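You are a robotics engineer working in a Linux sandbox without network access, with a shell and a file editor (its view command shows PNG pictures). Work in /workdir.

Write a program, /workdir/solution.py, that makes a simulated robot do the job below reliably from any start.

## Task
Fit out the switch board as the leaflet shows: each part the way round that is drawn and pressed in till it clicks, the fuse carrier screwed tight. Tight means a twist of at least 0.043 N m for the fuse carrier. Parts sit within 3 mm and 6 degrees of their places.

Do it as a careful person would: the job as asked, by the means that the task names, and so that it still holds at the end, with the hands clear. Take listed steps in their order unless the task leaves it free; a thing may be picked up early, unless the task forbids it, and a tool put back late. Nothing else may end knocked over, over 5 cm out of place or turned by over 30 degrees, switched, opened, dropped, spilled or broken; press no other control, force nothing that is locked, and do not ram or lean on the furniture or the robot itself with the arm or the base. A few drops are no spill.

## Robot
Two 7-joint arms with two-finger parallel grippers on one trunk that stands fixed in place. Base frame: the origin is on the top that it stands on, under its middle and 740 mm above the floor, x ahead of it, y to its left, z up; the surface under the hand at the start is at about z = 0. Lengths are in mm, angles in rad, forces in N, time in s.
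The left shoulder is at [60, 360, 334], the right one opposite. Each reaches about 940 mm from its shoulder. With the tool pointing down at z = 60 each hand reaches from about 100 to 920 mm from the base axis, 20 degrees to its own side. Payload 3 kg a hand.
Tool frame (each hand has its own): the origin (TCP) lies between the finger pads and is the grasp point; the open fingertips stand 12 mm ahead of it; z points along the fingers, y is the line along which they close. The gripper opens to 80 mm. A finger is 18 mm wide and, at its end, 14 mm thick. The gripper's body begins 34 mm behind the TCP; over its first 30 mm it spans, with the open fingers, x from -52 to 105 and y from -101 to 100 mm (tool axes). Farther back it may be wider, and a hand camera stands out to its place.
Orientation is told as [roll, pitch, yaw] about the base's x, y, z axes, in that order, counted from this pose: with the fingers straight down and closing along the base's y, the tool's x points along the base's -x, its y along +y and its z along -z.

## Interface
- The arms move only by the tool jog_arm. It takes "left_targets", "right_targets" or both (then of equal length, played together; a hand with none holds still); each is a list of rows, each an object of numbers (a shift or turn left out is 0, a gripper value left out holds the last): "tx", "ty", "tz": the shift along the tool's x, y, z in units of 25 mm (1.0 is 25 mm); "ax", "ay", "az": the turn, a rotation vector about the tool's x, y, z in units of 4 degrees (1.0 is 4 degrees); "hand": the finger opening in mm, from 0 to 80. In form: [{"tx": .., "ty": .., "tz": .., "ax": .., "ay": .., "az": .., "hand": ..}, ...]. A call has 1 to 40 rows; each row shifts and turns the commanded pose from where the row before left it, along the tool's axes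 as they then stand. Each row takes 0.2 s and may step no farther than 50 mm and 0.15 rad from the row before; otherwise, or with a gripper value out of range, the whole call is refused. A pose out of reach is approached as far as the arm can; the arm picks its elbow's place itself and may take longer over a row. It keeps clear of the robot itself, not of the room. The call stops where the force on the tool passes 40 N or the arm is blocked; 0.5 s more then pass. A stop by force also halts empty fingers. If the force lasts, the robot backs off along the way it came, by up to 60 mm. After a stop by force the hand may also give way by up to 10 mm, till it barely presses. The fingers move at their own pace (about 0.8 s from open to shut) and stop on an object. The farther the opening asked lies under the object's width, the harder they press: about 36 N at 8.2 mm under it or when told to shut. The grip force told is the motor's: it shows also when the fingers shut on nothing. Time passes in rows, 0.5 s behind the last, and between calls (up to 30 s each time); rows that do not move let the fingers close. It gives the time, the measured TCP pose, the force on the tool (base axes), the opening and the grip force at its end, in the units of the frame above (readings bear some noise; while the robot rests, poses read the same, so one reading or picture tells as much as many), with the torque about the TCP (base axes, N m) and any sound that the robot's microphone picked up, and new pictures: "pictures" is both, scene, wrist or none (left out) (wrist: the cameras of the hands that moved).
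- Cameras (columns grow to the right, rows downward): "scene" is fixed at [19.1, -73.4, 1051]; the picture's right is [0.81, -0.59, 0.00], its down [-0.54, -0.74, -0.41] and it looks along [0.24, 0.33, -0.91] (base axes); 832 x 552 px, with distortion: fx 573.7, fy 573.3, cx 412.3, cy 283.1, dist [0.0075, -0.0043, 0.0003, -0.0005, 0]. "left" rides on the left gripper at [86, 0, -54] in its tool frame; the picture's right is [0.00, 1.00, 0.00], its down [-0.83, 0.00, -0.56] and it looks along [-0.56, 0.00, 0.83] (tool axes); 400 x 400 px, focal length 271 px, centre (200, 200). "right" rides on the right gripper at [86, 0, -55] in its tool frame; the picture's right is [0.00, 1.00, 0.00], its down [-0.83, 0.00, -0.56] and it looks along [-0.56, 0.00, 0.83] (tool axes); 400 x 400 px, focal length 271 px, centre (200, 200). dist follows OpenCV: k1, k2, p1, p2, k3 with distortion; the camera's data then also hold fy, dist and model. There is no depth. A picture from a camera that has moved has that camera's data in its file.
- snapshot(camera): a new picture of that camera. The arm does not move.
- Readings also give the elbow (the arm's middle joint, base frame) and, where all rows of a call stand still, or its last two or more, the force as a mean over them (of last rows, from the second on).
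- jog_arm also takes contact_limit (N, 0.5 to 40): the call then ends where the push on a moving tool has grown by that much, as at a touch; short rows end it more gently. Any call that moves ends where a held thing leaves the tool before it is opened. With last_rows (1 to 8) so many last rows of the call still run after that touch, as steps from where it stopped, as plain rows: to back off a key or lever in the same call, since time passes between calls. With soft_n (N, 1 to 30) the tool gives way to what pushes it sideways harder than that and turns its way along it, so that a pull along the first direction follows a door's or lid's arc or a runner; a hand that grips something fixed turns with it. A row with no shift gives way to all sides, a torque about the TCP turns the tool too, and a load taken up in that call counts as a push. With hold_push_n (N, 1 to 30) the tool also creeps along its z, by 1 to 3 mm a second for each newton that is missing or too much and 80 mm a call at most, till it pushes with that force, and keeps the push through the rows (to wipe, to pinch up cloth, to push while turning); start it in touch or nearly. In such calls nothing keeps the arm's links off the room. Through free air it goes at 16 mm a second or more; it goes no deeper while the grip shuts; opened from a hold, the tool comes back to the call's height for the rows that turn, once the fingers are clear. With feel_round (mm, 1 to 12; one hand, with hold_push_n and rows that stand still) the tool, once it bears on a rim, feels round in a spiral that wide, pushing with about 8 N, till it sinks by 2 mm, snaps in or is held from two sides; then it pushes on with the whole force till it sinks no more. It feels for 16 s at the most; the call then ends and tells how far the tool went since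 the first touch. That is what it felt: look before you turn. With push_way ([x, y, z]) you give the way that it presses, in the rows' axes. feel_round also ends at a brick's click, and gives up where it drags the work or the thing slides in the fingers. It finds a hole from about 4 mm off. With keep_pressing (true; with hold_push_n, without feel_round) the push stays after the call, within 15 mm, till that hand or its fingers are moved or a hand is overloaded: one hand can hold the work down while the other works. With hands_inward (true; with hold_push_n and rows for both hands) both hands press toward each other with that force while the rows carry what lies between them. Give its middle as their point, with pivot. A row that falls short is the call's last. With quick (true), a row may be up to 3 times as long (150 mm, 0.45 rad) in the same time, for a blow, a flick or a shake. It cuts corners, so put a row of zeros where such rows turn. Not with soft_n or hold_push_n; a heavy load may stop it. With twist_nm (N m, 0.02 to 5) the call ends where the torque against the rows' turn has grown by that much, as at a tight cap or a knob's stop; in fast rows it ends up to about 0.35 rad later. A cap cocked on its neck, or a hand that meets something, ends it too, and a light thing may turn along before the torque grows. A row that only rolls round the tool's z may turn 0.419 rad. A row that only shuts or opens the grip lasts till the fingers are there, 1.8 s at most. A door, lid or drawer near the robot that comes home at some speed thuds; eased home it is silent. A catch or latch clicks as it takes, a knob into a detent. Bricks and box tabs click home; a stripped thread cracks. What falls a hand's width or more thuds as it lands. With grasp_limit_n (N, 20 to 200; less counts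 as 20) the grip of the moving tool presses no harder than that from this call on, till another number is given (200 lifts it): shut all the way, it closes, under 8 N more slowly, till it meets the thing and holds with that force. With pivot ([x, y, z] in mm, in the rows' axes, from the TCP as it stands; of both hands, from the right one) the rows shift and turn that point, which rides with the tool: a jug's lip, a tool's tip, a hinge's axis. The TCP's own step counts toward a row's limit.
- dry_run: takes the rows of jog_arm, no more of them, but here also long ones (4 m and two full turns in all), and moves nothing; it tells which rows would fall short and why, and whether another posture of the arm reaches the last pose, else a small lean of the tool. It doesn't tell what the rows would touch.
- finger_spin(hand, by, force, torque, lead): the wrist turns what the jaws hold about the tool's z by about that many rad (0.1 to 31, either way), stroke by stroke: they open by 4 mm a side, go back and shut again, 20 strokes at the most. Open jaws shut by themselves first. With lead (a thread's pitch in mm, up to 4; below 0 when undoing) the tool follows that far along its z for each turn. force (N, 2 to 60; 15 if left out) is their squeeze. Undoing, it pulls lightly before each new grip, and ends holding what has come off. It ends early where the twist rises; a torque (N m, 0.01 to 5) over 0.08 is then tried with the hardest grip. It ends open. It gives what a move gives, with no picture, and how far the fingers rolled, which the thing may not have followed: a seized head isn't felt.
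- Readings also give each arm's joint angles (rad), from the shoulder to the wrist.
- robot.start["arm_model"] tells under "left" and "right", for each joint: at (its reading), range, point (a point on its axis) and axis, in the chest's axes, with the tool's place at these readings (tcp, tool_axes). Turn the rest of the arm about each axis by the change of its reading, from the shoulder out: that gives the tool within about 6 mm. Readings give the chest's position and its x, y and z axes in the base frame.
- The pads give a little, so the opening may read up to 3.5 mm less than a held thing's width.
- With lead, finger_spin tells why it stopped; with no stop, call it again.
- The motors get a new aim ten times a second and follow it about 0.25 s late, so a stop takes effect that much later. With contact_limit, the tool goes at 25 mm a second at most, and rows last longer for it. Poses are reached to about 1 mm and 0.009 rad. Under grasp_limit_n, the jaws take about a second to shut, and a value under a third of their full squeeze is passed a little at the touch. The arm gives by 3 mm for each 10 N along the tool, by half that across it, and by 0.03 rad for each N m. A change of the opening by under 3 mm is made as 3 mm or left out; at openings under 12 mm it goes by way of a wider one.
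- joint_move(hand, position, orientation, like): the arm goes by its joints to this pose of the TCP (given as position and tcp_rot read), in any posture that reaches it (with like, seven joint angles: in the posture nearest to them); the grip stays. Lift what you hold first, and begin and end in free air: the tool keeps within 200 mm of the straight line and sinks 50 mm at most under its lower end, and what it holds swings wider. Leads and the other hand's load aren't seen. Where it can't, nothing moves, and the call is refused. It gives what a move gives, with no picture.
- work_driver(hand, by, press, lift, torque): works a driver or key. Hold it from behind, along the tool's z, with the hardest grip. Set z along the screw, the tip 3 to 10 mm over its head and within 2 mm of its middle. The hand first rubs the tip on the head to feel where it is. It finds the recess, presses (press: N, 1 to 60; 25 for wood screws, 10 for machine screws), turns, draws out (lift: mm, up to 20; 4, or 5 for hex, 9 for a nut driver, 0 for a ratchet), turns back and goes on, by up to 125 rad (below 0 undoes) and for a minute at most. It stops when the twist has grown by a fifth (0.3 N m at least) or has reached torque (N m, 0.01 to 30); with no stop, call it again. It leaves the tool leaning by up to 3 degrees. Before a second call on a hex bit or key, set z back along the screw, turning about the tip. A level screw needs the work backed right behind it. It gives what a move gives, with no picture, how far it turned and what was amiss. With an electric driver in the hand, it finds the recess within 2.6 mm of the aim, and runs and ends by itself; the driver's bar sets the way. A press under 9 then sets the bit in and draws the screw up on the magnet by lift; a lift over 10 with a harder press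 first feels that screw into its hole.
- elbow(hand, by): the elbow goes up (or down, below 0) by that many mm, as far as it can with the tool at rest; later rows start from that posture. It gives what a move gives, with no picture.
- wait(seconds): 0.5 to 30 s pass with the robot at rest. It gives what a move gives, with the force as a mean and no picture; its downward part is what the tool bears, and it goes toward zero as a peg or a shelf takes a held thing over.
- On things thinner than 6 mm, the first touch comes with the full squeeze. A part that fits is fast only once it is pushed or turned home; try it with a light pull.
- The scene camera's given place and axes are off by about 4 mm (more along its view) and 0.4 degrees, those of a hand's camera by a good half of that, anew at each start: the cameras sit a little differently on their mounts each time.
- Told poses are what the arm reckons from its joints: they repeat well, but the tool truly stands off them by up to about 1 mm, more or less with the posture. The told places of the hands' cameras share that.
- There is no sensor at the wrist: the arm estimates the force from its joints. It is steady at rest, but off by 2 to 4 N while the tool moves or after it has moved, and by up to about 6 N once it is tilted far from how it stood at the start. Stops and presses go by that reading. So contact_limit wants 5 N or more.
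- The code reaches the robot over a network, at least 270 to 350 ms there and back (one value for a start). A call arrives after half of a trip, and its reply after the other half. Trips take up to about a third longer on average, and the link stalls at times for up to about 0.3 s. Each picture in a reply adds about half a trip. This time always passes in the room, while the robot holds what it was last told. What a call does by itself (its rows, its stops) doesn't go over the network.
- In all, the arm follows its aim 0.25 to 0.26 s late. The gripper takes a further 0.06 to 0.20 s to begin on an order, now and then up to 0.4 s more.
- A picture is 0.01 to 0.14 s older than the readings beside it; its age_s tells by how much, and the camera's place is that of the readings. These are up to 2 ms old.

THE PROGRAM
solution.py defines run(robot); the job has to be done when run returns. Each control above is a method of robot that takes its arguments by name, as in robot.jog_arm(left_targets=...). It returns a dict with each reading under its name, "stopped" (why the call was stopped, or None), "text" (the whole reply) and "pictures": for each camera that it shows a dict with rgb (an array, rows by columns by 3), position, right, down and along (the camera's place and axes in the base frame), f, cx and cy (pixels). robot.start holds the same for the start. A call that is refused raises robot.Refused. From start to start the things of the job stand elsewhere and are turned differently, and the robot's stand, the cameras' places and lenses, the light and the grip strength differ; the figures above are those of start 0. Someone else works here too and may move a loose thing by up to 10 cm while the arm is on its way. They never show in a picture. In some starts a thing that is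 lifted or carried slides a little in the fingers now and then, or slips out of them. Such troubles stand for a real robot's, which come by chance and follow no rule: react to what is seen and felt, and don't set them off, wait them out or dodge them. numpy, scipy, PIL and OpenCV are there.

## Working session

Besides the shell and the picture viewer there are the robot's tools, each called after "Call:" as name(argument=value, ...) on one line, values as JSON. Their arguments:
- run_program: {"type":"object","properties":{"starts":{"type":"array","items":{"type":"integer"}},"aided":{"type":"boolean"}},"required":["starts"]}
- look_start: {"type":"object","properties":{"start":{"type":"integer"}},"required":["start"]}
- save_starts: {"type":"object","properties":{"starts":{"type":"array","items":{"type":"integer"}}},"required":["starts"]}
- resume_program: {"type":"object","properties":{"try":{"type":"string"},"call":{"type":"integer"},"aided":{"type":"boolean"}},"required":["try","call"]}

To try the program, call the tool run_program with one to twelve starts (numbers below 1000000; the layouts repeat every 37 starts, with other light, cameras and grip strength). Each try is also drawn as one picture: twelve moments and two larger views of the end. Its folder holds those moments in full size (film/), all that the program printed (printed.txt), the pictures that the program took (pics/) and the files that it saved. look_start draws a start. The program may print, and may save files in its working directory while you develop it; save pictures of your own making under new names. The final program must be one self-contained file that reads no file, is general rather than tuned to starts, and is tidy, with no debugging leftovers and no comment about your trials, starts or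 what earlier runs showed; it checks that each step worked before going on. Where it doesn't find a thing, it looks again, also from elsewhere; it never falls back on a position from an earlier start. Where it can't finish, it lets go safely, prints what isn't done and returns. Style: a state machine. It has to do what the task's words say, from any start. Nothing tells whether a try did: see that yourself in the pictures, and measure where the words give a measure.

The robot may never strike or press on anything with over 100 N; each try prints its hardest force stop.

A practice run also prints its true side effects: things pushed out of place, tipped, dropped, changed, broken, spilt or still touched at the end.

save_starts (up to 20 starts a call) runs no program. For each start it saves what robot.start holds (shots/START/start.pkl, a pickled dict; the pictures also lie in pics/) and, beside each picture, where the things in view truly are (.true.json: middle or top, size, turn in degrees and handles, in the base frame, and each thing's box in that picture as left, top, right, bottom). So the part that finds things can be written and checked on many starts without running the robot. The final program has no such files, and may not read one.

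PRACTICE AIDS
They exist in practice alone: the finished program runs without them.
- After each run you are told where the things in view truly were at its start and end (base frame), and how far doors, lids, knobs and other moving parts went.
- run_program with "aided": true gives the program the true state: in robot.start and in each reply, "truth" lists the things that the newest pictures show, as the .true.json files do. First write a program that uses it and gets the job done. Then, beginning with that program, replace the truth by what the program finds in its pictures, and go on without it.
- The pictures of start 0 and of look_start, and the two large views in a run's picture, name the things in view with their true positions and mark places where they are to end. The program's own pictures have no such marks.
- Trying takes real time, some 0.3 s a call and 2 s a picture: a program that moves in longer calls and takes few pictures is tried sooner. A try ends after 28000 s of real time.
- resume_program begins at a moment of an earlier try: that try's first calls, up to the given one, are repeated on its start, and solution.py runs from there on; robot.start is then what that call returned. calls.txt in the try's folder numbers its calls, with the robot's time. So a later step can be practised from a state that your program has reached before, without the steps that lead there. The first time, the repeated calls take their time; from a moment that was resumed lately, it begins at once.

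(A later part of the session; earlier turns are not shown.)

```bash
cd /workdir && cat src/50_job.py
```

```text
# ----------------------------------------------------------------------------
# The job
# ----------------------------------------------------------------------------

State = enum.Enum("State", "RISE SURVEY CHOOSE FETCH HAND_OVER SET_DOWN INSERT PRESS SCREW VERIFY "
                           "RECOVER LOOK_AROUND FINISH END")

TOURS = {"right": [(360, -230, 0), (360, 0, 0), (240, -10, 180), (330, -200, 180)],
         "left": [(360, 210, 0), (360, 440, 0), (360, 670, 0), (330, 700, 180), (370, 480, 180), (350, 240, 180),
                  (240, 130, 180)]}
PUSH = 29.0
IN_SEAT = (1, 1, 2, 0.01, 0.01, 0.01)
PATIENCE, CHORES = 14, 14


class Job:
    """The state machine. Each state is a method that gives the next state."""

    def __init__(self, robot):
        readings = dict(robot.start)
        chest = frame(*readings["chest axes"], readings["chest position"])
        arms = {name: Kinematics(readings["arm_model"][name], chest) for name in TOURS}
        self.room = Room([arm.shoulder for arm in arms.values()], readings["pictures"]["scene"]["position"])
        self.hands = [Hand(name, arm, robot, readings, self.room) for name, arm in arms.items()]
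        for hand, partner in zip(self.hands, self.hands[::-1]):
            hand.partner = partner
        self.planner = Planner(self.room, self.hands)
        self.way = self.seat = self.purpose = self.worker = self.setback = self.rest = self.place = None
        self.setbacks = self.chores = self.surveys = 0
        self.put_in = self.caught = self.looked = False
        self.pushes, self.turned = 0, 0.0

    def work(self):
        state = State.RISE
        while state is not State.END:
            try:
                state = getattr(self, state.name.lower())()
            except Exception as error:
                print(f"{state.name}: {error}")
                self.setbacks += 1
                self.setback = error if isinstance(error, Setback) else Setback(error)
                state = State.END if state is State.FINISH else State.RECOVER

    @property
    def step(self):
        return self.room.steps[0]

    @property
    def holder(self):
        return next((hand for hand in self.hands if hand.load is not None), None)

    @property
    def held(self):
        return [hand.load for hand in self.hands if hand.load is not None]

    def go(self, hand, posture, pose):
        """Takes a hand to a pose, with the other arm out of its way."""
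        self.worker = hand
        hand.partner.park()
        hand.travel(posture, pose)

    # Finding things

    def rise(self):
        for hand in self.hands:
            hand.slide(raised(hand.pose, 100), 40)
        return State.SURVEY

    def survey(self):
        views = []
        for hand in self.hands:
            own = []
            for x, y, heading in TOURS[hand.name]:
                poses = np.array([shift(x + dx, y, 245 + dz) @ turn(Z, (heading + 50 * self.surveys + yaw) * DEG) @ DOWN
                                  for dx, dz in ((0, 0), (-40, 0), (40, 0), (0, 50)) for yaw in (0, -25, 25)])
                costs, postures = hand.reach(poses[:, None], hand.balls(), wanted=20)
                best = (costs + np.arange(len(poses)) / 4).argmin()
                own += self.look_from(costs[best], hand, postures[best], poses[best])
            if hand.bench is None:
                calibrate(hand, own)
            views += own
        self.room.find_big_parts(views, self.held)
        if not self.surveys:
            self.room.chart_furniture(views)
        if self.setbacks > 6:
            self.room.things = [thing for thing in self.room.things if thing.sure or thing.kind in BIG_PARTS]
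        others = self.room.find_small_parts(views, self.held)
        if not self.surveys:
            self.room.clutter = others
        self.surveys += 1
        return State.CHOOSE

    def look_around(self):
        views, place = [], self.place * (1, 1, 0)
        for yaw in (0, 120, 240):
            side = turn(Z, (yaw + 50 * self.setbacks) * DEG)[:3, 0]
            views += self.look_from(*self.planner.viewpoint(place, side))
        if views:
            self.room.find_big_parts(views, self.held, place)
            self.room.find_small_parts(views, self.held, place)
        self.looked = True
        return State.CHOOSE

    def look_from(self, cost, hand, posture, pose):
        """The picture from a pose, in a list that is empty if there is no way there."""
        try:
            if np.isfinite(cost):
                self.go(hand, posture, pose)
                return [hand.behind_load(hand.look())]
        except Setback as setback:
            if setback.place is not None:
                raise
        return []

    # Deciding

    def choose(self):
        room = self.room
        if not room.steps:
            return State.FINISH
        if room.base not in room.things + self.held:
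            raise Missing("the back box is not in sight")
        if self.holder:
            return self.purpose
        if self.put_in:
            return State.VERIFY
        parts = [thing for thing in room.things if thing.kind == self.step.kind]
        lost = room.fallen & set(room.missing([])) if self.setbacks < 4 else ()
        if lost or not parts:
            raise Missing(f"no {min(lost, default=self.step.kind)} is in sight")
        early = room.done < 2 and self.chores < CHORES - 5
        self.way = self.planner.rescue() or early and self.planner.preparation() or self.planner.next_way(parts)
        if not self.way or self.chores > CHORES:
            raise Setback(f"neither hand can bring the {self.step.kind} to its seat", parts[0].middle)
        return State.FETCH

    # Handling

    def fetch(self):
        _, thing, hand, grip, width, posture, purpose, _, _ = self.way
        kind, planned = thing.kind, thing.pose @ inv(grip)
        self.go(hand, posture, approach(planned)[0])
        hand.set_fingers(min(width + SPARE, OPEN))
        hand.snags.append(posture)
        for distance in (HOVER / 3, 0.0):
            view = self.room.past_screens(hand.look(), thing)
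            hidden = thing.kind in SMALL_PARTS and view.shows(apply(thing.pose, thing.shape.bulk)).mean() < 0.3
            if not (hidden or thing.follow([view], 0.42 if distance else 0.3) or self.looked and not distance):
                raise Setback(f"the {kind} is not where it was", thing.middle)
            facing = thing.pose[2, 2] > 0.9 and thing.pose[:3, 2] @ unit(view.eye - thing.middle) > 0.6
            if facing and not hidden and not thing.askew:
                self.room.read_face(thing, view)
            goal = thing.pose @ inv(grip)
            if thing.kind != kind or gap(goal, planned) > 6 or norm(twist(goal, planned)[3:]) > 0.15:
                hand.snags.pop()
                hand.slide(approach(planned)[0])
                return State.CHOOSE
            hand.ease(goal @ shift(z=-distance), f"the {kind}")
        hand.close_on(thing, width, width / 2 if purpose is State.SET_DOWN else 4.0)
        hand.snags.pop()
        self.room.things.remove(thing)
        self.rest, self.purpose, self.looked = rests_for(thing)[0] if self.way.goal is None else self.way.goal, purpose, False
        thing.askew = kind in SMALL_PARTS and (thing.askew or abs(self.rest[2, 2] - thing.pose[2, 2]) > 0.2)
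        hand.slide(approach(goal)[0])
        hand.check_load()
        return State.CHOOSE

    def hand_over(self):
        giver, taker, thing = self.holder, self.holder.partner, self.holder.load
        taking, width = taking_grip(thing.kind, giver.grip)
        cost, giving, posture, pose = self.planner.meeting(giver, thing.kind, giver.grip, taking)
        if not np.isfinite(cost):
            self.purpose = State.SET_DOWN
            raise Setback("the hands have no room to meet")
        self.go(giver, giving, pose @ inv(giver.grip))
        giver.measure_grip(giver.look())
        thing.pose = giver.pose @ giver.grip
        self.worker = taker
        taker.set_fingers(min(width + 18, OPEN))
        taker.travel(posture, approach(thing.pose @ inv(taking))[0])
        for distance in (HOVER / 3, 0.0):
            giver.check_load()
            thing.pose, _ = fit(thing.shape, thing.pose, [taker.look()], (2, 1, 2, 0.01, 0.06, 0.01), giver.pose,
                                backdrop=None)
            taker.ease(thing.pose @ inv(taking) @ shift(z=-distance), f"the {thing.kind}")
        taker.close_on(thing, width)
        giver.let_go(22)
        giver.withdraw(HOVER)
        taker.check_load()
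        taker.measure_grip(taker.look())
        self.rest = np.eye(4)
        fits = abs(taker.grip[1, 1]) > 0.9 or thing.kind == "fuse carrier"
        self.purpose = State.INSERT if fits and thing.kind == self.step.kind else State.SET_DOWN
        return State.CHOOSE

    def set_down(self):
        hand, thing = self.holder, self.holder.load
        poses, later = self.planner.destinations(thing, self.rest, self.way.spare)
        costs, postures = self.planner.grasp_costs(hand, thing, poses, [hand.grip] * len(poses), hand.opening)
        if not np.isfinite(costs + later).any():
            self.way = self.way._replace(spare=())
            raise Setback(f"there is no room to set the {thing.kind} down")
        best = (costs + later).argmin()
        self.go(hand, postures[best], approach(poses[best] @ inv(hand.grip))[0])
        goal = poses[best] @ inv(hand.grip)
        if thing.kind in SMALL_PARTS and hand.measure_grip(hand.look()):
            goal = raised(goal, -apply(goal @ hand.grip, thing.shape.corners)[:, 2].min())
        hand.feel_to(goal @ shift(z=-3), 4.0)
        hand.check_load()
        doubt = 18 if thing.askew else 6
        if gap(hand.pose, goal) > doubt + 3:
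            raise Setback(f"something lies where the {thing.kind} was to go", poses[best][:3, 3])
        hand.lower(doubt)
        hand.let_go()
        thing.pose = rested(thing.shape, poses[best], thing.middle)
        hand.withdraw(HOVER)
        self.chores += 1
        if thing.askew:
            self.room.fallen.add(thing.kind)
            self.place = thing.middle
            return State.LOOK_AROUND
        self.room.things.append(thing)
        return State.CHOOSE

    # Fitting

    def aim(self, height):
        """The tool's pose that holds the part this high over its seat."""
        return self.room.base.pose @ self.seat @ shift(z=height) @ inv(self.worker.grip)

    def height(self):
        return twist(self.aim(0) @ self.worker.grip, self.worker.pose @ self.worker.grip)[2]

    def insert(self):
        hand, step, base = self.holder, self.step, self.room.base
        cost, posture, self.seat = self.planner.seating(hand, step, hand.grip)
        if not np.isfinite(cost):
            return State.SET_DOWN
        self.worker = hand
        planned = self.aim(HOVER)
        self.go(hand, posture, planned)
        hand.snags.append(posture)
        for height in (step.depth + 15, step.depth + 2):
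            view = hand.look()
            if not hand.measure_grip(view):
                self.purpose = State.SET_DOWN
                raise Setback(f"the {step.kind} sits badly in the fingers")
            hidden = step.kind == "grid plate" and (self.looked or gap(view.tool, planned) > 20)
            if not (hidden or base.follow([hand.behind_load(view)], 0.35 if self.looked else 0.5)):
                raise Setback("the board is not where it was", base.middle)
            if hand.load.kind != step.kind or norm(twist(self.aim(HOVER), planned)[3:]) > 0.5:
                self.purpose = State.INSERT if hand.load.kind == step.kind else State.SET_DOWN
                hand.snags.pop()
                hand.slide(planned)
                return State.CHOOSE
            hand.ease(self.aim(height), "the seat")
        hand.snags.pop()
        hand.settle(self.aim(height))
        hand.sounds = ""
        self.enter(hand, step)
        if step.kind != "fuse carrier":
            hand.press(PUSH)
            print("   pressed", twist(hand.pose, self.aim(0)), hand.sounds)
        part = hand.let_go(8)
        self.put_in, self.pushes, self.turned = True, 0, 0.0
        if step.kind == "fuse carrier":
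            return State.SCREW
        if step.kind == "grid plate":
            base.kind, base.shape, self.seat = "board", board([step]), step.seats[0]
            base.pose = rested(base.shape, turn(Z, np.arctan2(part.pose[1, 0], part.pose[0, 0])), part.middle)
        hand.withdraw(HOVER)
        self.caught = hand.snapped
        return State.VERIFY

    def enter(self, hand, step):
        """Lowers the part into its seat, feeling round for the opening if it stands on the rim."""
        entered = 5.0 if step.kind == "fuse carrier" else step.depth - 4.5
        hand.slide(self.aim(0), 3.0, contact_limit=TOUCH + 1)
        print("   entered", twist(hand.pose, self.aim(0)))
        if self.height() > entered:
            hand.press(10, steps=int((self.height() - entered) / 3) + 3)
            print("   nudged", twist(hand.pose, self.aim(0)))
        if self.height() > entered:
            hand.jog([{}] * 3, hold_push_n=10.0, feel_round=3.5)
            print("   felt", twist(hand.pose, self.aim(0)))
        hand.check_load()
        if self.height() > entered:
            hand.withdraw(HOVER - self.height())
            self.purpose = State.SET_DOWN if self.setbacks % 3 == 2 else State.INSERT
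            puzzling = self.setbacks % 3 == 1 or not self.room.done
            raise Setback(f"the {step.kind} did not enter its seat", self.room.base.middle if puzzling else None)

    def press(self):
        """Pushes a part home with the fingertips."""
        hand, kind = self.worker, self.step.kind
        top = SHAPES[kind].bulk[:, 2].max() if kind in SMALL_PARTS else 0.0
        aside = -12.0 if "switch" in kind else 0.0
        goal = hand.upright(apply(self.room.base.pose @ self.seat, (0, aside, top + FINGERTIP)))
        hand.set_fingers(14 if kind == "fan regulator" else 0)
        hand.ease(raised(goal, self.step.depth + 4), f"the {kind}")
        hand.sounds = ""
        hand.slide(raised(goal, -3), 3.0, contact_limit=TOUCH)
        hand.press(PUSH + 3)
        print("   pressed again", hand.pose[2, 3] - goal[2, 3], hand.sounds)
        self.pushes, flush = self.pushes + 1, hand.pose[2, 3] < goal[2, 3] + 1
        hand.withdraw(HOVER)
        self.caught = hand.snapped or flush and self.pushes > 2
        return State.VERIFY

    def screw(self):
        """Turns the carrier down its thread till it meets the twist twice running."""
        hand = self.worker
        hand.set_fingers(CAP + 9)
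        hand.ease(hand.upright(apply(self.room.base.pose @ self.seat, (0, 0, 18))), "the fuse carrier")
        rises = 0
        for _ in range(5):
            angle, risen = hand.spin(7.0)
            print("   spun", angle, risen, hand.pose[2, 3])
            self.turned, rises = self.turned + angle, rises + 1 if risen else 0
            if rises == 2 or not angle + risen:
                break
        self.caught = rises == 2 and self.turned > np.pi
        if rises and not self.caught:
            hand.spin(-self.turned - 1)
            self.turned = 0.0
        hand.set_fingers(CAP + 12)
        hand.withdraw(HOVER)
        return State.VERIFY

    def hover(self):
        """Brings an empty hand over the seat, unless one is there."""
        above = raised(self.room.base.pose @ self.seat, HOVER)
        if gap(self.worker.pose @ shift(z=FINGERTIP), above) > 30:
            options = [(hand, grip, *self.planner.seating(hand, self.step, grip))
                       for hand in self.hands for grip in front_grips(self.step.kind)[0]]
            hand, grip, cost, posture, seat = min(options, key=lambda option: option[2])
            if not np.isfinite(cost):
                raise Setback(f"neither hand reaches the {self.step.kind} in its seat")
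            self.go(hand, posture, raised(self.room.base.pose @ seat, HOVER) @ inv(grip))
        return self.worker

    def verify(self):
        """A part is fitted once it has clicked or is tight, and a picture shows it in its seat."""
        room, kind, hand = self.room, self.step.kind, self.hover()
        view = hand.look()
        if not room.base.follow([view], 0.45):
            raise Setback("the board is not where it was", room.base.middle)
        seat = room.base.pose @ self.seat
        pose, support = best_fit(SHAPES[kind], [raised(seat, height) for height in (0, 4, 8)], [view], IN_SEAT, seat,
                                 backdrop=None)
        print("   seen", support, twist(seat, pose), self.caught)
        if support < (0.2 if self.caught else 0.4):
            self.put_in = False
            raise Setback(f"the {kind} is not in its seat", seat[:3, 3])
        if not self.caught:
            self.setbacks += 1
            return State.FINISH if self.setbacks > PATIENCE else State.SCREW if kind == "fuse carrier" else State.PRESS
        if kind == "grid plate":
            room.base.pose = arrow_way(seat, [view]) @ shift(z=-DECK)
        room.done += 1
        room.base.shape = board(STEPS[:room.done])
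        self.put_in = self.caught = False
        self.setbacks = self.chores = 0
        return State.CHOOSE

    # Trouble

    def recover(self):
        if self.setbacks > PATIENCE:
            return State.FINISH
        hand = self.worker
        if hand is not None:
            _, free, lowest = hand.headroom(hand.joints[None])
            if free[0] < 10 or lowest[0] < 45:
                hand.withdraw(50)
        if isinstance(self.setback, Missing) or self.setbacks % 5 == 0 and not self.holder:
            return State.SURVEY
        self.place = self.setback.place
        return State.CHOOSE if self.place is None else State.LOOK_AROUND

    def finish(self):
        for step in self.room.steps:
            print(f"Not done: the {step.kind} is not fitted.")
        if self.holder:
            hand = self.holder
            try:
                self.set_down()
            except Setback:
                hand.lower(hand.pose[2, 3])
                hand.set_fingers(min(hand.opening + 10, OPEN))
                hand.load = None
                hand.withdraw(HOVER)
        for hand in self.hands:
            hand.park()
        return State.END


def run(robot):
    Job(robot).work()
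```

```bash
cd /workdir && cat src/35_motion.py
```

```text
def clearance(centres, radii, obstacles, floor=0.0):
    """The least free space round each set of balls."""
    free = centres[..., 2] - radii - floor
    low, high = centres.reshape(-1, 3).min(0), centres.reshape(-1, 3).max(0)
    for obstacle in obstacles:
        if obstacle.distance((low + high) / 2) < norm(high - low) / 2 + radii.max() + 40:
            free = np.minimum(free, obstacle.distance(centres) - radii)
    return free.min(-1)


def ball_clearance(centres, radii, others, other_radii):
    squares = ((centres ** 2).sum(-1)[..., None] + (others ** 2).sum(-1)[..., None, :]
               - 2 * centres @ others.swapaxes(-1, -2))
    return (np.sqrt(np.maximum(squares, 0)) - radii[:, None] - other_radii).min((-1, -2))


def placed(poses, balls):
    return balls[:, :3] @ poses[..., :3, :3].swapaxes(-1, -2) + poses[..., None, :3, 3]


# ----------------------------------------------------------------------------
# Moving a hand
# ----------------------------------------------------------------------------

class Setback(Exception):
    """A step did not work; the state machine looks again, round a place if one is given, and plans anew."""

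    def __init__(self, message, place=None):
        super().__init__(message)
        self.place = place


class Missing(Setback):
    """A part is nowhere to be seen; the whole bench is searched again."""


TOUCH = 7.0
TWIST, LEAD = 0.06, 1.0
IN_FINGERS = (3, 0.4, 3, 0.01, 0.12, 0.01)


def rows_for(step, stride):
    """The rows of jog_arm that make a straight shift and an even turn."""
    count = min(int(max(norm(step[:3]) / stride, norm(step[3:]) / 0.1)) + 1, 40)
    shifts = Rotation.from_rotvec(-np.outer(np.arange(count), step[3:]) / count).apply(step[:3] / count)
    return [dict(zip(("tx", "ty", "tz", "ax", "ay", "az"), np.r_[s / 25, step[3:] / count / (4 * DEG)].tolist()))
            for s in shifts]


class Hand:
    """One arm with its gripper and camera."""

    OWN_BALLS = 5

    def __init__(self, name, arm, robot, readings, room):
        self.name, self.arm, self.robot, self.readings, self.room = name, arm, robot, readings, room
        self.side = np.sign(arm.shoulder[1])
        self.partner = None
        self.mount, self.bench = np.eye(4), None
        self.load, self.grip, self.width = None, None, 0.0
        self.sounds, self.snags, self.chance = "", [], np.random.default_rng(0)
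        self.parked = self.home(55 * DEG, 330, 450, 0.4) if self.side > 0 else self.home(-12 * DEG, 310, 450)

    def home(self, bearing, radius, height, shoulder=None):
        """An easy posture with the fingers down, if asked with the first joint near a given angle."""
        pose = shift(*self.arm.shoulder[:2], height) @ turn(Z, bearing) @ shift(radius) @ DOWN
        postures = self.arm.postures(pose[None])[0]
        costs = self.arm.strain(postures)
        return postures[np.nanargmin(costs if shoulder is None else costs + 2 * abs(postures[:, 0] - shoulder))]

    def reading(self, key):
        return np.array(self.readings[f"{self.name}_{key}"], float)

    @property
    def pose(self):
        pose = shift(*self.reading("position"))
        pose[:3, :3] = Rotation.from_euler("xyz", self.reading("tcp_rot")).as_matrix()
        return pose @ DOWN

    @property
    def joints(self):
        return self.reading("joint angles")

    @property
    def opening(self):
        return float(self.reading("gripper_width"))

    def balls(self):
        balls = hand_balls(self.opening)
        return balls if self.load is None else np.vstack([balls, load_balls(self.load.shape, self.grip)])

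    def call(self, control, **arguments):
        reply = getattr(self.robot, control)(**arguments)
        self.readings.update(reply)
        self.sounds += str(reply.get("heard", ""))
        return reply

    # Planning

    def body_clearance(self, joints, balls, obstacles, partner_joints):
        """Free space round the arm's links, and between this arm, its own shoulder and the other arm."""
        arm, other, own = self.arm, self.partner.arm, self.OWN_BALLS
        links = arm.balls(joints)
        hand = placed(arm.tool_poses(joints), balls)
        other_hand = np.array([(0, y, -60, 50) for y in (-65, 0, 65)] + [(75, 0, -62, 38), (0, 0, -150, 65), (0, 0, 0, 35)])
        others = np.vstack([other.balls(partner_joints[None])[0],
                            placed(other.tool_poses(partner_joints[None])[0], other_hand)])
        other_radii = np.r_[other.ball_radius, other_hand[:, 3]]
        return np.min([clearance(links[:, own:], arm.ball_radius[own:], obstacles),
                       ball_clearance(hand, balls[:, 3], links[:, :own], arm.ball_radius[:own]) - 8,
                       ball_clearance(np.hstack([links, hand]), np.r_[arm.ball_radius, balls[:, 3]],
                                      others, other_radii) - 18], 0)

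    def reach(self, paths, balls, ignore=(), wanted=8.0):
        """Cost and first posture for each short path of tool poses; inf where it can't be done."""
        paths, obstacles = np.asarray(paths), self.room.obstacles(ignore)
        costs, postures = np.full(len(paths), np.inf), np.zeros((len(paths), 7))
        if not len(paths):
            return costs, postures
        free = clearance(placed(paths, balls), balls[:, 3], obstacles, floor=-wanted).min(1)
        free[(placed(paths, balls)[..., 2] - balls[:, 3]).min((1, 2)) < 0] = -1
        chosen = np.flatnonzero(free > 0)
        if not len(chosen):
            return costs, postures
        every = self.arm.postures(paths[chosen, 0])
        strain = self.arm.strain(every) + sum(3.0 * (abs(every - snag).max(-1) < 0.35) for snag in self.snags)
        family = (3 * np.arange(4)[:, None] + np.sign(np.round(self.arm.SWINGS / 0.7))).ravel()
        best = np.array([np.where(family == f, strain, np.inf).argmin(1) for f in np.unique(family)]).T
        row, column = np.nonzero(np.isfinite(np.take_along_axis(strain, best, 1)))
        path, first, cost = chosen[row], every[row, best[row, column]], strain[row, best[row, column]]
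        joints = first
        for k in range(paths.shape[1]):
            if k and len(path):
                joints = self.arm.follow(joints, paths[path, k])
                cost = np.maximum(cost, self.arm.strain(joints))
            path, first, joints, cost = (a[np.isfinite(cost)] for a in (path, first, joints, cost))
            if len(path) and k in (0, paths.shape[1] - 1):
                spare = self.body_clearance(joints, balls, obstacles, self.partner.parked)
                cost = cost + np.where(spare > 0, np.maximum(0, 1 - spare / 25) / 2, np.inf)
        cost = cost + 2 * np.maximum(0, 1 - free[path] / wanted) + 0.08 * abs(first - self.joints).max(1)
        for bump in self.room.bumps:
            near = inv(bump) @ paths[path, -1]
            cost += 2.0 * (norm(near[:, :3, 3]) < 15) * (abs(near[:, 1, 1]) > 0.9) * (near[:, 2, 2] > 0.93)
        for i in np.argsort(-cost):
            costs[path[i]], postures[path[i]] = cost[i], first[i]
        return costs, postures

    def headroom(self, joints):
        """For rows of joint angles: the tool's places, the free space round the arm and the hand's height."""
        poses, balls = self.arm.tool_poses(joints), self.balls()
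        obstacles = self.room.obstacles() + [Obstacle(sheet.pose, sheet.half, 15) for sheet in self.room.leaflets]
        centres = placed(poses, balls)
        free = np.minimum(clearance(centres, balls[:, 3], obstacles),
                          self.body_clearance(joints, balls, obstacles, self.partner.joints))
        return poses[:, :3, 3], free, (centres[..., 2] - balls[:, 3]).min(1)

    def leg_is_free(self, start, end):
        """Whether a straight move in joint space keeps clear, high and near the straight line."""
        share = np.linspace(0, 1, int(abs(end - start).max() / 0.06) + 3)[:, None]
        places, free, lowest = self.headroom(start + (end - start) * share)
        covered = share[:, 0] * abs(end - start).max()
        needed = np.minimum(min(free[0], 8.0) - 3 + 40 * covered, min(free[-1], 8.0) - 3 + 40 * covered[::-1])
        line = places[0] + (places[-1] - places[0]) * share
        return ((free >= np.minimum(needed, 24)).all() and lowest.min() > min(lowest[0], lowest[-1], 75) - 8
                and norm(places - line).max() < 150 and places[:, 2].min() > min(places[0, 2], places[-1, 2]) - 35)

    def waypoints(self, joints):
        """Postures above, behind and outside this one, by which a way may lead."""
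        pose = self.arm.tool_poses(joints[None])[0]
        outward = pose[:3, 3] - self.arm.shoulder
        bearing = np.arctan2(outward[1], outward[0])
        level = shift(*(np.clip(norm(outward[:2]), 380, 480) * unit(outward[:2]) - outward[:2]))
        poses = np.array([raised(pose, 70), raised(pose @ shift(z=-90), 70), raised(level @ pose, 60),
                          raised(level @ pose, 190)])
        every = self.arm.postures(poses)
        cost = self.arm.strain(every) + np.nan_to_num(norm(every - joints))
        points = [q[c.argmin()] for q, c in zip(every, cost) if np.isfinite(c.min())]
        wrist = np.clip(joints[6], self.arm.low[6] + 0.2, self.arm.high[6] - 0.2)
        homes = [np.r_[self.home(bearing, 400, height)[:6], wrist] for height in (220, 340)]
        return points + homes + [self.between(points[-1], homes[-1])] * bool(points)

    def between(self, start, end):
        """The posture midway between two, with the tool brought midway between their poses."""
        poses, middle = self.arm.tool_poses(np.array([start, end])), (start + end) / 2
        joints = self.arm.follow(middle[None], moved(poses[0], twist(*poses) / 2)[None])
        return joints[0] if np.isfinite(self.arm.strain(joints)[0]) else middle

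    def in_the_open(self, joints):
        places, free, lowest = self.headroom(joints)
        pointing_down = self.arm.tool_poses(joints)[:, 2, 2] < -0.4
        return (free > 22) & (lowest > 72) & (abs(places[:, 0] - 300) < 240) & (places[:, 2] < 560) & pointing_down

    def explore(self, start, goal, stops):
        """The postures of a way that is found by growing a tree from either end; none if the trees don't meet."""
        trees = [[[start]], [[goal]]]
        for attempt in range(900):
            own, other = trees[attempt % 2], trees[1 - attempt % 2]
            aim = self.chance.choice([*stops, *[other[-1][-1]] * 4]) + self.chance.normal(0, 0.4, 7)
            trail = min(own, key=lambda trail: norm(trail[-1] - aim))
            steps = unit(unit(aim - trail[-1]) + self.chance.normal(0, 0.25, (12, 7))) * 0.55
            joints = np.clip(trail[-1] + steps, self.arm.low + 0.07, self.arm.high - 0.07)
            joints = joints[self.in_the_open(joints)]
            if len(joints) and self.leg_is_free(trail[-1], joints[0]):
                own.append(trail + [joints[0]])
                link = min(other, key=lambda trail: norm(trail[-1] - joints[0]))
                if self.leg_is_free(joints[0], link[-1]):
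                    return own[-1][1:] + link[1:]
        return []

    def shortest_way(self, nodes):
        """The postures that lead from the first node to the second, or None."""
        trails, done = [(0.0, [0])], set()
        while trails:
            trails.sort(key=lambda trail: -trail[0] - abs(nodes[trail[1][-1]] - nodes[1]).max())
            length, trail = trails.pop()
            last = trail[-1]
            if last in done or (last and not self.leg_is_free(nodes[trail[-2]], nodes[last])):
                continue
            if last == 1:
                return [nodes[i] for i in trail[1:]]
            done.add(last)
            trails += [(length + 0.4 + abs(node - nodes[last]).max(), trail + [i])
                       for i, node in enumerate(nodes) if i not in done]
        return None

    def route(self, goal):
        start = self.joints
        if self.leg_is_free(start, goal):
            return [goal]
        stops = np.array([self.between(start, goal), self.home(0, 400, 380), *self.waypoints(start), *self.waypoints(goal)])
        stops = list(stops[self.in_the_open(stops)])
        way = (self.shortest_way([start, goal, *stops])
               or self.shortest_way([start, goal, *self.explore(start, goal, stops)]))
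        if not way:
            raise Setback(f"the {self.name} arm has no free way")
        return way

    # Moving

    def travel(self, goal, pose=None):
        """Goes through free air to a posture, whose tool pose may be given exactly."""
        self.snags.append(goal)
        for joints in self.route(goal):
            self.swing(joints, pose if joints is goal else None)
        self.snags.pop()

    def swing(self, joints, pose=None, halvings=2):
        """One straight leg in joint space, in shorter pieces if the robot refuses it whole."""
        aim = self.arm.tool_poses(joints[None])[0] if pose is None else pose
        angles = Rotation.from_matrix((aim @ DOWN)[:3, :3]).as_euler("xyz")
        try:
            reply = self.call("joint_move", hand=self.name, position=aim[:3, 3].tolist(), orientation=angles.tolist(),
                              like=joints.tolist())
        except self.robot.Refused as refusal:
            if not halvings:
                self.relax()
                raise Setback(f"the {self.name} arm refused a move: {refusal}")
            self.swing((self.joints + joints) / 2, None, halvings - 1)
            return self.swing(joints, pose, halvings - 1)
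        self.check_load()
        if reply["stopped"]:
            raise Setback(f"the {self.name} arm was stopped: {reply['stopped']}", self.pose[:3, 3])

    def relax(self):
        """Brings the joints away from their ends."""
        joints = np.clip(self.joints, self.arm.low + 0.08, self.arm.high - 0.08)
        if abs(joints - self.joints).max() > 0.05:
            self.slide(self.arm.tool_poses(joints[None])[0], contact_limit=TOUCH)

    def park(self):
        if abs(self.parked - self.joints).max() > 0.2:
            self.travel(self.parked)

    def jog(self, rows, **options):
        return self.call("jog_arm", **{f"{self.name}_targets": rows}, **options)

    def slide(self, goal, stride=15.0, **options):
        """A short straight move; tells whether it got there."""
        self.jog(rows_for(twist(self.pose, goal), stride), **options)
        return gap(self.pose, goal) < 3.5

    def feel_to(self, goal, stride):
        """Moves till the hand is there or has been stopped twice by a touch; tells whether it got there."""
        return any(self.slide(goal, stride, contact_limit=TOUCH) for _ in range(2))

    def ease(self, goal, toward):
        """A short straight move that must touch nothing."""
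        arrived = self.feel_to(goal, 5.0)
        self.check_load()
        if not arrived:
            self.room.bumps.append(goal)
            raise Setback(f"the {self.name} hand touched something on its way to {toward}", goal[:3, 3])

    def settle(self, goal):
        """Takes up what a move has left over."""
        for _ in range(2):
            if gap(self.pose, goal) > 0.7:
                self.slide(goal)

    def lower(self, most):
        """Sinks till the load stands on something."""
        self.slide(raised(self.pose, -most), max(1.5, most / 30), contact_limit=5)

    def upright(self, point):
        """The pose at a point with the fingers straight down, turned as they are now."""
        closing = unit(self.pose[:3, 1] * (1, 1, 0))
        return frame(np.cross(closing, -Z), closing, -Z, point)

    def withdraw(self, distance):
        self.slide(self.pose @ shift(z=-distance))

    def press(self, limit, steps=16):
        """Pushes along the fingers, step by step, till something snaps in or the limit is reached, and eases off."""
        aim, force = self.pose, np.zeros(3)
        for _ in range(steps):
            if self.snapped or -force[2] > limit or norm(force) > 34:
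                break
            step = np.r_[np.clip(0.1 * force[:2], -0.6, 0.6), 3.0 if -force[2] < 15 else 1.5, 0, 0, 0]
            stopped = self.jog(rows_for(step, 5.0))["stopped"]
            aim, force = self.pose if stopped else moved(aim, step), self.reading("force") @ self.pose[:3, :3]
        self.jog(rows_for(twist(aim, self.pose), 5.0))

    def spin(self, angle):
        """Screws what lies between the fingers; tells how far it went and whether the twist rose to its measure."""
        reply = self.call("finger_spin", hand=self.name, by=angle, force=15.0, torque=TWIST,
                          lead=float(np.sign(angle)) * LEAD)
        return abs(reply["fingers rolled"]), "twist" in str(reply["stopped"])

    @property
    def snapped(self):
        return "snap" in self.sounds or "click" in self.sounds

    def set_fingers(self, opening, **options):
        if abs(opening - self.opening) > 1:
            self.jog([{"hand": float(opening)}], **options)

    # Holding

    def close_on(self, thing, width, slack=4.0):
        """Shuts the fingers and takes the thing as the load if they stop at its width."""
        self.set_fingers(0)
        if not -slack < self.opening - width < 2.5:
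            found = self.opening
            self.set_fingers(min(max(found, width) + 10, OPEN))
            raise Setback(f"the fingers met {found:.0f} mm where the {thing.kind} has {width:.0f}", thing.middle)
        self.load, self.grip, self.width = thing, inv(self.pose) @ thing.pose, self.opening
        span = apply(self.grip, thing.shape.corners)[:, 1]
        self.grip[1, 3] -= (span.min() + span.max()) / 2 * (thing.kind not in ("back box", "board"))

    def check_load(self):
        if self.load is not None and self.opening < self.width - 8:
            thing, self.load = self.load, None
            self.room.fallen.add(thing.kind)
            raise Setback(f"the {thing.kind} slipped out of the fingers", self.pose[:3, 3])

    def let_go(self, spare=10.0):
        self.set_fingers(min(self.opening + spare, OPEN))
        thing, self.load = self.load, None
        thing.pose = self.pose @ self.grip
        return thing

    # Looking

    def look(self):
        return View(self, self.robot.snapshot(camera=self.name)["pictures"][self.name]).behind_fingers()

    def measure_grip(self, view):
        """Finds how the load has shifted in the fingers and, if its face is in sight, which way round it is."""
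        load = self.load

        def fitted(x, z, tilt):
            guess = view.tool @ shift(x, 0, z) @ turn(Y, tilt * DEG) @ self.grip
            return fit(load.shape, guess, [view], IN_FINGERS, view.tool, backdrop=None)

        pose, support = fitted(0, 0, 0)
        if support < 0.55:
            slips = itertools.product((0, -4, 4), (0, -5, 5, 10), (0, -8, 8, -17, 17))
            pose, support = max((fitted(*slip) for slip in slips),
                                key=lambda result: result[1] - 0.3 * norm(twist(result[0], pose)[3:]))
        if support < 0.35:
            return False
        load.pose = pose
        if self.grip[2, 2] < -0.7:
            self.room.read_face(load, view)
        self.grip = inv(view.tool) @ load.pose
        return True

    def behind_load(self, view):
        if self.load is None:
            return view
        return view.behind(*[apply(view.tool @ self.grip, points) for points, _ in self.load.shape.solids])
```

```bash
cd /workdir && cat src/30_arm.py; cat dev/ed.py; cat dev/mk.py; cat dev/data.py; cat dev/trace.py
```

```text
# ----------------------------------------------------------------------------
# Kinematics and clearances
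# ----------------------------------------------------------------------------

DOWN = frame(-X, Y, -Z)
FOLDED = 2.81
CAMERA = frame(Y, (-0.8274, 0, -0.5616), (-0.5616, 0, 0.8274), (86, 0, -54.5))


def spun(axis, angles):
    """Rotation matrices about one axis, for an array of angles."""
    cross = np.cross(np.eye(3), axis)
    angles = np.asarray(angles)[..., None, None]
    return np.eye(3) + np.sin(angles) * cross + (1 - np.cos(angles)) * (cross @ cross)


def times(matrices, vectors):
    return (matrices @ np.asarray(vectors)[..., None])[..., 0]


def angle_about(axis, start, end):
    return np.arctan2(np.cross(start, end) @ axis, (start * end).sum(-1) - (start @ axis) * (end @ axis))


def two_turns(outer, inner, start, end):
    """Both pairs of angles about two square axes that take start to end (nan if none)."""
    start, end = np.broadcast_arrays(unit(start), unit(end))
    a, b = (end @ outer)[..., None], (start @ inner)[..., None]
    rest = 1 - a ** 2 - b ** 2
    side = np.sqrt(np.where(rest > -1e-3, np.maximum(rest, 0), np.nan)) * np.cross(outer, inner)
    between = np.stack([a * outer + b * inner + side, a * outer + b * inner - side])
    return angle_about(outer, between, end), angle_about(inner, start, between)


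def hand_balls(opening):
    """Balls (x, y, z, radius) that fill the hand, in its tool frame."""
    balls = [(x, y, -43, 9) for x in (-9, 9) for y in np.linspace(-92, 92, 15)]
    balls += [(0, y, -75, 24 if abs(y) > 50 else 32) for y in np.linspace(-80, 80, 7)]
    balls += [(-39, y, z, 15) for y in (-7, 7) for z in (-53, -68)]
    balls += [(88, 0, -62, 23), (52, 0, -82, 12), (0, 0, -130, 58), (0, 0, -190, 55)]
    for s in (-1, 1):
        balls += [(x, s * (opening / 2 + y), z, 5) for x in (-4.5, 4.5) for y in (5, 9.5) for z in (7, -2)]
        balls += [(0, s * (opening / 2 + 13), -14, 10), (0, s * (opening / 2 + 16), -27, 11)]
    return np.array(balls, float)


def load_balls(shape, pose):
    """Balls that roughly fill a held thing."""
    radius = min((shape.high - shape.low).min() / 2, 10.0)
    spans = [np.linspace(a + radius, b - radius, int((b - a) / 24) + 2) for a, b in zip(shape.low, shape.high)]
    centres = apply(pose, np.unique(list(itertools.product(*spans)), axis=0))
    return np.c_[centres, np.full(len(centres), radius)]


class Kinematics:
    """One seven-joint arm, built from the model that the robot tells."""

    SWINGS = np.r_[0, np.outer([0.04, 0.1, *np.arange(0.2, 3.1, 0.13)], [1, -1]).ravel()]

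    def __init__(self, model, chest):
        self.at = np.array(model["at"])
        self.low, self.high = np.array(model["range"]).T
        self.high[3] = min(self.high[3], FOLDED)
        self.axes = unit(np.array(model["axis"]) @ chest[:3, :3].T)
        self.points = apply(chest, model["point"])
        self.tool = chest @ frame(*model["tool_axes"], model["tcp"])
        self.shoulder = self.points[0]
        shoulder, _, upper, elbow, wrist = self.points[:5]
        forearm = self.axes[4] * np.sign(self.axes[4] @ (elbow - wrist))
        balls = [(0, shoulder + s * 65 * self.axes[1], 66) for s in (-1, 1)]
        balls += [(1, shoulder + k * (upper - shoulder), 62) for k in (0.3, 0.55, 0.8)]
        balls += [(2, elbow + s * 50 * self.axes[3], 62) for s in (-1, 1)]
        balls += [(4, wrist + k * forearm, 58) for k in (360, 290, 220, 0)]
        balls += [(4, wrist + k * forearm + 70 * self.axes[5], 52) for k in (160, 80, 0)]
        self.ball_link, self.ball_centre, self.ball_radius = (np.array(column) for column in zip(*balls))

    def links(self, joints):
        """How each link has moved from the model's posture, for rows of joint angles."""
        moves = np.tile(np.eye(4), (len(joints), 7, 1, 1))
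        for j in range(7):
            moves[:, j, :3, :3] = spun(self.axes[j], joints[:, j] - self.at[j])
            moves[:, j, :3, 3] = self.points[j] - moves[:, j, :3, :3] @ self.points[j]
            if j:
                moves[:, j] = moves[:, j - 1] @ moves[:, j]
        return moves

    def tool_poses(self, joints):
        return self.links(joints)[:, 6] @ self.tool

    def balls(self, joints):
        moves = self.links(joints)[:, self.ball_link]
        return times(moves[..., :3, :3], self.ball_centre) + moves[..., :3, 3]

    def postures(self, poses):
        """Postures that reach each pose, sampled along the last joint; nan where there is none."""
        axes, shoulder, elbow, wrist = self.axes, self.shoulder, self.points[3], self.points[4]
        whole = poses @ inv(self.tool)
        outward = poses[:, :3, 3] - shoulder
        level = whole[:, :3, :3].transpose(0, 2, 1) @ np.cross(Z, outward)[..., None]
        d7 = self.SWINGS - angle_about(axes[6], axes[5], level[..., 0])[:, None]
        back = spun(axes[6], -d7)
        rotation = whole[:, None, :3, :3] @ back
        carried = times(back, wrist - self.points[6]) + self.points[6]
        stretch = times(whole[:, None, :3, :3], carried) + whole[:, None, :3, 3] - shoulder
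        a, b = wrist - elbow, shoulder - elbow
        cosine = (a @ a + b @ b - (stretch ** 2).sum(-1)) / (2 * norm(a) * norm(b))
        folded = angle_about(axes[3], a, b)
        d4 = folded - np.arccos(np.where(abs(cosine) <= 1, cosine, np.nan))
        bend = spun(axes[3], d4)
        seen = times(bend.swapaxes(-1, -2), b) - a
        d5, d6 = two_turns(axes[4], axes[5], times(rotation.swapaxes(-1, -2), -stretch), seen)
        upper = rotation @ (bend @ spun(axes[4], d5) @ spun(axes[5], d6)).swapaxes(-1, -2)
        d1, d2 = two_turns(axes[0], axes[1], axes[2], upper @ axes[2])
        left = (spun(axes[0], d1) @ spun(axes[1], d2)).swapaxes(-1, -2) @ upper
        across = unit(np.cross(axes[2], axes[3]))
        d3 = angle_about(axes[2], across, left @ across)
        joints = np.stack(np.broadcast_arrays(d1, d2, d3, d4, d5, d6, d7), -1) + self.at
        middle = (self.low + self.high) / 2
        joints = (joints - middle + np.pi) % (2 * np.pi) - np.pi + middle
        return np.moveaxis(joints, 2, 0).reshape(len(poses), -1, 7)

    def strain(self, joints):
        """How awkward postures are; inf at a joint's end."""
        spare = np.minimum(joints - self.low, self.high - joints)
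        cost = 0.35 * abs(joints[..., 2]) + 0.25 * abs(joints[..., 4]) + 1.0 * (joints[..., 5] < 0.1)
        cost += 4 * np.maximum(0.22 - spare, 0).sum(-1) + 2 * np.maximum(0.8 - joints[..., 3], 0)
        cost += 0.5 * np.maximum(abs(joints[..., [0, 2]]) - 1.3, 0).sum(-1)
        return np.where(spare.min(-1) > 0.03, cost, np.inf)

    def follow(self, joints, poses):
        """Where short straight moves to the poses leave the joints; nan if they fall short."""
        for _ in range(7):
            moves = self.links(joints)
            tool = moves[:, 6] @ self.tool
            error = np.c_[(poses - tool)[:, :3, 3] / 300,
                          Rotation.from_matrix(poses[:, :3, :3] @ tool[:, :3, :3].swapaxes(1, 2)).as_rotvec()]
            axes = times(moves[..., :3, :3], self.axes)
            points = times(moves[..., :3, :3], self.points) + moves[..., :3, 3]
            jacobian = np.concatenate([np.cross(axes, tool[:, None, :3, 3] - points) / 300, axes], 2)
            step = times(jacobian, np.linalg.solve(jacobian.swapaxes(1, 2) @ jacobian + 1e-4 * np.eye(6),
                                                   error[..., None])[..., 0])
            joints = joints + step / np.maximum(1, abs(step).max(1, keepdims=True) / 0.25)
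        return np.where(norm(error)[:, None] < 0.004, joints, np.nan)


def sub(path, old, new, count=1):
    path='/workdir/src/'+[f for f in __import__('os').listdir('/workdir/src') if f.startswith(path)][0] if '/' not in path else path
    s=open(path).read(); assert old in s,(path,old); open(path,'w').write(s.replace(old,new,count))
def cut(path, start, end, new):
    """replace from start (inclusive) to end (exclusive)"""
    path='/workdir/src/'+[f for f in __import__('os').listdir('/workdir/src') if f.startswith(path)][0]
    s=open(path).read(); i=s.index(start); j=s.index(end,i+1) if end else len(s); open(path,'w').write(s[:i]+new+s[j:])
"""mk.py [stop=STATE,n] [resume=run,call,STATE] [hook=file]"""
import sys,glob,pickle,base64
a=dict(x.split('=') for x in sys.argv[1:])
s=''.join(open(f).read() for f in sorted(glob.glob('/workdir/src/*.py')))+open('/workdir/dev/trace.py').read()
stop=a.get('stop'); s+='STOP = %r\n'%((stop.split(',')[0],int(stop.split(',')[1])) if stop else None,)
res=None
if 'resume' in a:
    run,n,st=a['resume'].split(','); saves=pickle.load(open(glob.glob(f'/workdir/runs/{run}*/log.pkl')[0],'rb'))[1]
    res=(int(n),st,base64.b64encode(saves[int(n),st]).decode())
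s+='RESUME = %r\nHOOK = None\n'%(res,)
if 'hook' in a: s+=open(a['hook']).read()
open('/workdir/solution.py','w').write(s); compile(s,'solution.py','exec')
import pickle,sys; sys.path.insert(0,'dev')
from sheet import *
exec(open('dev/lib.py').read())
exec(open('dev/trace.py').read().split('import builtins')[0])
NM={'socket module':'socket','regulator knob':'knob','wooden back box':'back box'}
def true_pose(t):
    n=NM.get(t['name'],t['name']); sh=SHAPES[n]
    return n,shift(*t['centre'])@turn(Z,t['yaw']*DEG)@turn(Y,-t['tilt']*DEG)@shift(*-sh.middle)
def truths(r): return [true_pose(t) for t in r['truth'] if NM.get(t['name'],t['name']) in SHAPES]
np.set_printoptions(precision=2,suppress=True,linewidth=220)
Thing.askew=False; Job.place=None; Job.looked=False
class H:
    def __init__(s,name): s.name=name; s.mount=np.eye(4); s.bench=np.array([4.4,.25,-.28])
class Run:
    """Views and saved job states of a traced run."""
    def __init__(s,name):
        s.dir=glob.glob(f'runs/{name}*')[0]; looks,s.saves=pickle.load(open(s.dir+'/log.pkl','rb')); s.looks={r['n']:r for r in looks}
        last=s.job(max(s.saves)[0]); s.hands={h.name:h for h in last.hands}
    def job(s,n,state=None):
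        j=loads(s.saves[max(k for k in s.saves if k[0]<=n and state in (None,k[1]))]); j.room.__dict__.setdefault('fallen',set()); j.room.__dict__.setdefault('bumps',[]); return j
    def view(s,n):
        r=s.looks[n]; h=H(r['hand']); h.pose,h.opening=r['pose'],r['opening']; h.mount,h.bench=s.hands[h.name].mount,s.hands[h.name].bench
        f=sorted(glob.glob(f"{s.dir}/pics/*t.png"),key=lambda f:int(f.split('/')[-1].split('_')[0]))[-len(s.looks):][sorted(s.looks).index(n)]; pic=json.load(open(f[:-3]+'json')); pic['rgb']=cv2.imread(f)[...,::-1]
        v=View(h,pic).behind_fingers(); v.raw=pic['rgb']; v.rec=r; return v
def overlay(sh,T,v,size=320,reach=2,backdrop='table',pad=10):
    P,d,w,_=find_edges(sh,T,v,reach,backdrop); px=v.project(P); a=np.clip(v.project(apply(T,sh.corners)),0,400)
    m=(a.min(0)+a.max(0))/2; s=size/(np.ptp(a,axis=0).max()+pad); A=np.array([[s,0,size/2-m[0]*s],[0,s,size/2-m[1]*s]])
    im=cv2.warpAffine(np.uint8(255*(np.clip(v.image,0,255)/255)**.7),A,(size,size),flags=cv2.INTER_CUBIC)
    for q,dd,ww in zip(px@A[:,:2].T+A[:,2],d,w): cv2.circle(im,tuple(int(round(a)) for a in q),1,(0,255,255) if abs(dd)<.8 and ww>.1 else (255,0,255),-1)
    return im


# ---- development tracing ----
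import pickle, io, base64, zlib, time, traceback
np.set_printoptions(suppress=True, linewidth=200, precision=2)
G = globals()
class _P(pickle.Pickler):
    def persistent_id(s, o):
        if isinstance(o, _R): return 'robot'
        if isinstance(o, State): return 'state ' + o.name
        if isinstance(o, type) and G.get(o.__name__) is o: return 'cls ' + o.__name__
        if isinstance(o, Shape):
            for k, v in SHAPES.items():
                if v is o: return 'shape ' + k
        if isinstance(o, dict) and 'rgb' in o: return 'none'
class _U(pickle.Unpickler):
    robot = None
    def persistent_load(s, p):
        a, _, b = p.partition(' ')
        return {'robot': lambda: s.robot, 'state': lambda: State[b], 'cls': lambda: G[b], 'shape': lambda: SHAPES[b], 'none': lambda: None}[a]()
def dumps(o):
    f = io.BytesIO(); _P(f).dump(o); return zlib.compress(f.getvalue())
def loads(b, robot=None):
    u = _U(io.BytesIO(zlib.decompress(b))); u.robot = robot; return u.load()
class _R:
    def __init__(s, robot): s.r, s.n, s.start, s.Refused, s.truth, s.state, s.looks, s.saves, s.clock = robot, 0, robot.start, robot.Refused, None, '', [], {}, 0
    def __getattr__(s, name):
        def call(**kw):
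            r = getattr(s.r, name)(**kw)
            s.n += 1
            s.truth = r.get('truth'); s.clock = r.get('clock', s.clock)
            if name == 'joint_move' and abs(np.array(r[kw['hand'] + '_joint angles']) - kw['like']).max() > 0.25: print('   #%d POSTURE' % s.n, np.array(kw['like']), r[kw['hand'] + '_joint angles'])
            if name != 'snapshot':
                odd = {k: v for k, v in r.items() if 'joints allow' not in k and not k.startswith('stopped') and k not in ('text', 'stops so far', 'pictures', 'truth', 'clock', 'stopped') and not k.startswith(('left_', 'right_', 'chest', 'stopped in'))}
                if odd or r.get('stopped') or 'hold_push_n' in kw or name not in ('jog_arm', 'joint_move'):
                    h = kw.get('hand') or ('left' if 'left_targets' in kw else 'right')
                    print('   #%d' % s.n, name, str(r.get('stopped'))[:90], odd, 'F', r.get(h + '_force'), 'w', r.get(h + '_gripper_width'))
            return r
        return call
import builtins
TRACE = io.StringIO()
def print(*a, **k): builtins.print(*a, **k, file=TRACE)
def true_near(robot, p):
    T = [t for t in robot.truth or [] if norm(np.array(t['centre']) - p) < 25]
    return [(t['name'], (np.array(t['centre']) - p).round(1).tolist(), t['yaw'], t.get('tilt')) for t in T]
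def install(job, R):
    look, follow, grip = Hand.look, Thing.follow, Hand.measure_grip
    def _look(h):
        v = look(h)
        R.looks.append(dict(n=R.n, hand=h.name, state=R.state, pose=h.pose, opening=h.opening, mount=h.mount, bench=h.bench, truth=R.truth,
                            load=h.load and h.load.kind, grip=h.grip, step=job.room.steps and job.room.steps[0].kind, done=job.room.done))
        return v
    def _follow(t, views, *a, **k):
        p = t.pose; n0 = len(FITS); ok = follow(t, views, *a, **k); d = twist(p, t.pose)
        if R.state in ('FETCH', 'INSERT', 'VERIFY', 'PRESS') or not ok: print('   #%d follow' % R.n, t.kind, ok, np.array(FITS[n0:]), (t.pose - p)[:3, 3], '%.1f' % (norm(d[3:]) / DEG), true_near(R, t.middle) if VERBOSE else '')
        return ok
    def _grip(h, *a, **k):
        p = h.grip; n0 = len(FITS); r = grip(h, *a, **k); d = twist(np.eye(4), h.grip @ inv(p))
        print('   #%d grip' % R.n, np.array(FITS[n0:] if len(FITS) - n0 < 4 else [FITS[n0], max(FITS[n0:]), FITS[-1]]), (h.grip - p)[:3, 3], d[3:] / DEG)
        return r
    f0, t0 = G['fit'], G['tell_apart']
    def _fit(*a, **k):
        r = f0(*a, **k); FITS.append(r[1]); return r
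    def _tell(*a, **k):
        r = t0(*a, **k); FITS.append(-max(x[1] for x in r.values())); return r
    G['fit'], G['tell_apart'] = _fit, _tell
    Hand.look, Thing.follow, Hand.measure_grip = _look, _follow, _grip
    for st in State:
        if st is State.END: continue
        def wrap(fn, st=st):
            def go(self):
                R.state = st.name; R.saves[R.n, st.name] = dumps(self); c = time.process_time(); n0 = len(FITS)
                if st is not State.CHOOSE: print('#%d %.0fs %s %s' % (R.n, R.clock, st.name, self.step.kind if self.room.steps else ''))
                if STOP and (st.name, self.room.done) == STOP: return State.END
                try: out = fn(self)
                except Setback: raise
                except Exception: print('CRASH', traceback.format_exc()[-700:]); raise
                if st is State.CHOOSE and out is State.FETCH:
                    w = self.way; print('   way %.1f' % w.cost, w.thing.kind, w.thing.middle.round(), w.hand.name, w.purpose.name, 'tilt %.0f' % (np.arccos(min(1, -(w.thing.pose @ inv(w.grip))[2, 2])) / DEG), 'w', w.width, 'cpu %.1f' % (time.process_time() - c))
                if st is State.HAND_OVER: print('   fits', np.array(FITS[n0:]))
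                if st in (State.SURVEY, State.LOOK_AROUND):
                    print('   things', '; '.join('%s%s %d,%d%s' % (t.kind, '!' if t.sure else '', *t.middle[:2], ' ASKEW z%.0f' % t.middle[2] if t.askew else '') for t in self.room.things), 'clutter', len(self.room.clutter))
                return out
            return go
        setattr(Job, st.name.lower(), wrap(getattr(Job, st.name.lower())))
FITS, VERBOSE = [], True
def Job_fresh(job, R): return [Hand(h.name, h.arm, R, h.readings, job.room).parked for h in job.hands]
def run(robot):
    R = _R(robot)
    if RESUME:
        R.n, first, blob = RESUME
        job = loads(base64.b64decode(blob), R); job.hands[0].readings.update(robot.start)
        for h, f in zip(job.hands, Job_fresh(job, R)): h.parked = f
    else:
        job, first = Job(R), 'RISE'
    install(job, R)
    if first != 'RISE': Job.rise = lambda self: State[first]
    try:
        HOOK(job, R) if HOOK else job.work()
    except Exception:
        traceback.print_exc(); print(traceback.format_exc()[-900:])
    finally:
        R.saves[R.n, 'LAST'] = dumps(job)
        pickle.dump((R.looks, R.saves), open('log.pkl', 'wb'))
        print('END #%d %.0fs fitted %d cpu %.0f' % (R.n, R.clock, job.room.done, time.process_time()))
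        open('trace.txt', 'w').write(TRACE.getvalue()); builtins.print(TRACE.getvalue().splitlines()[-1])
```

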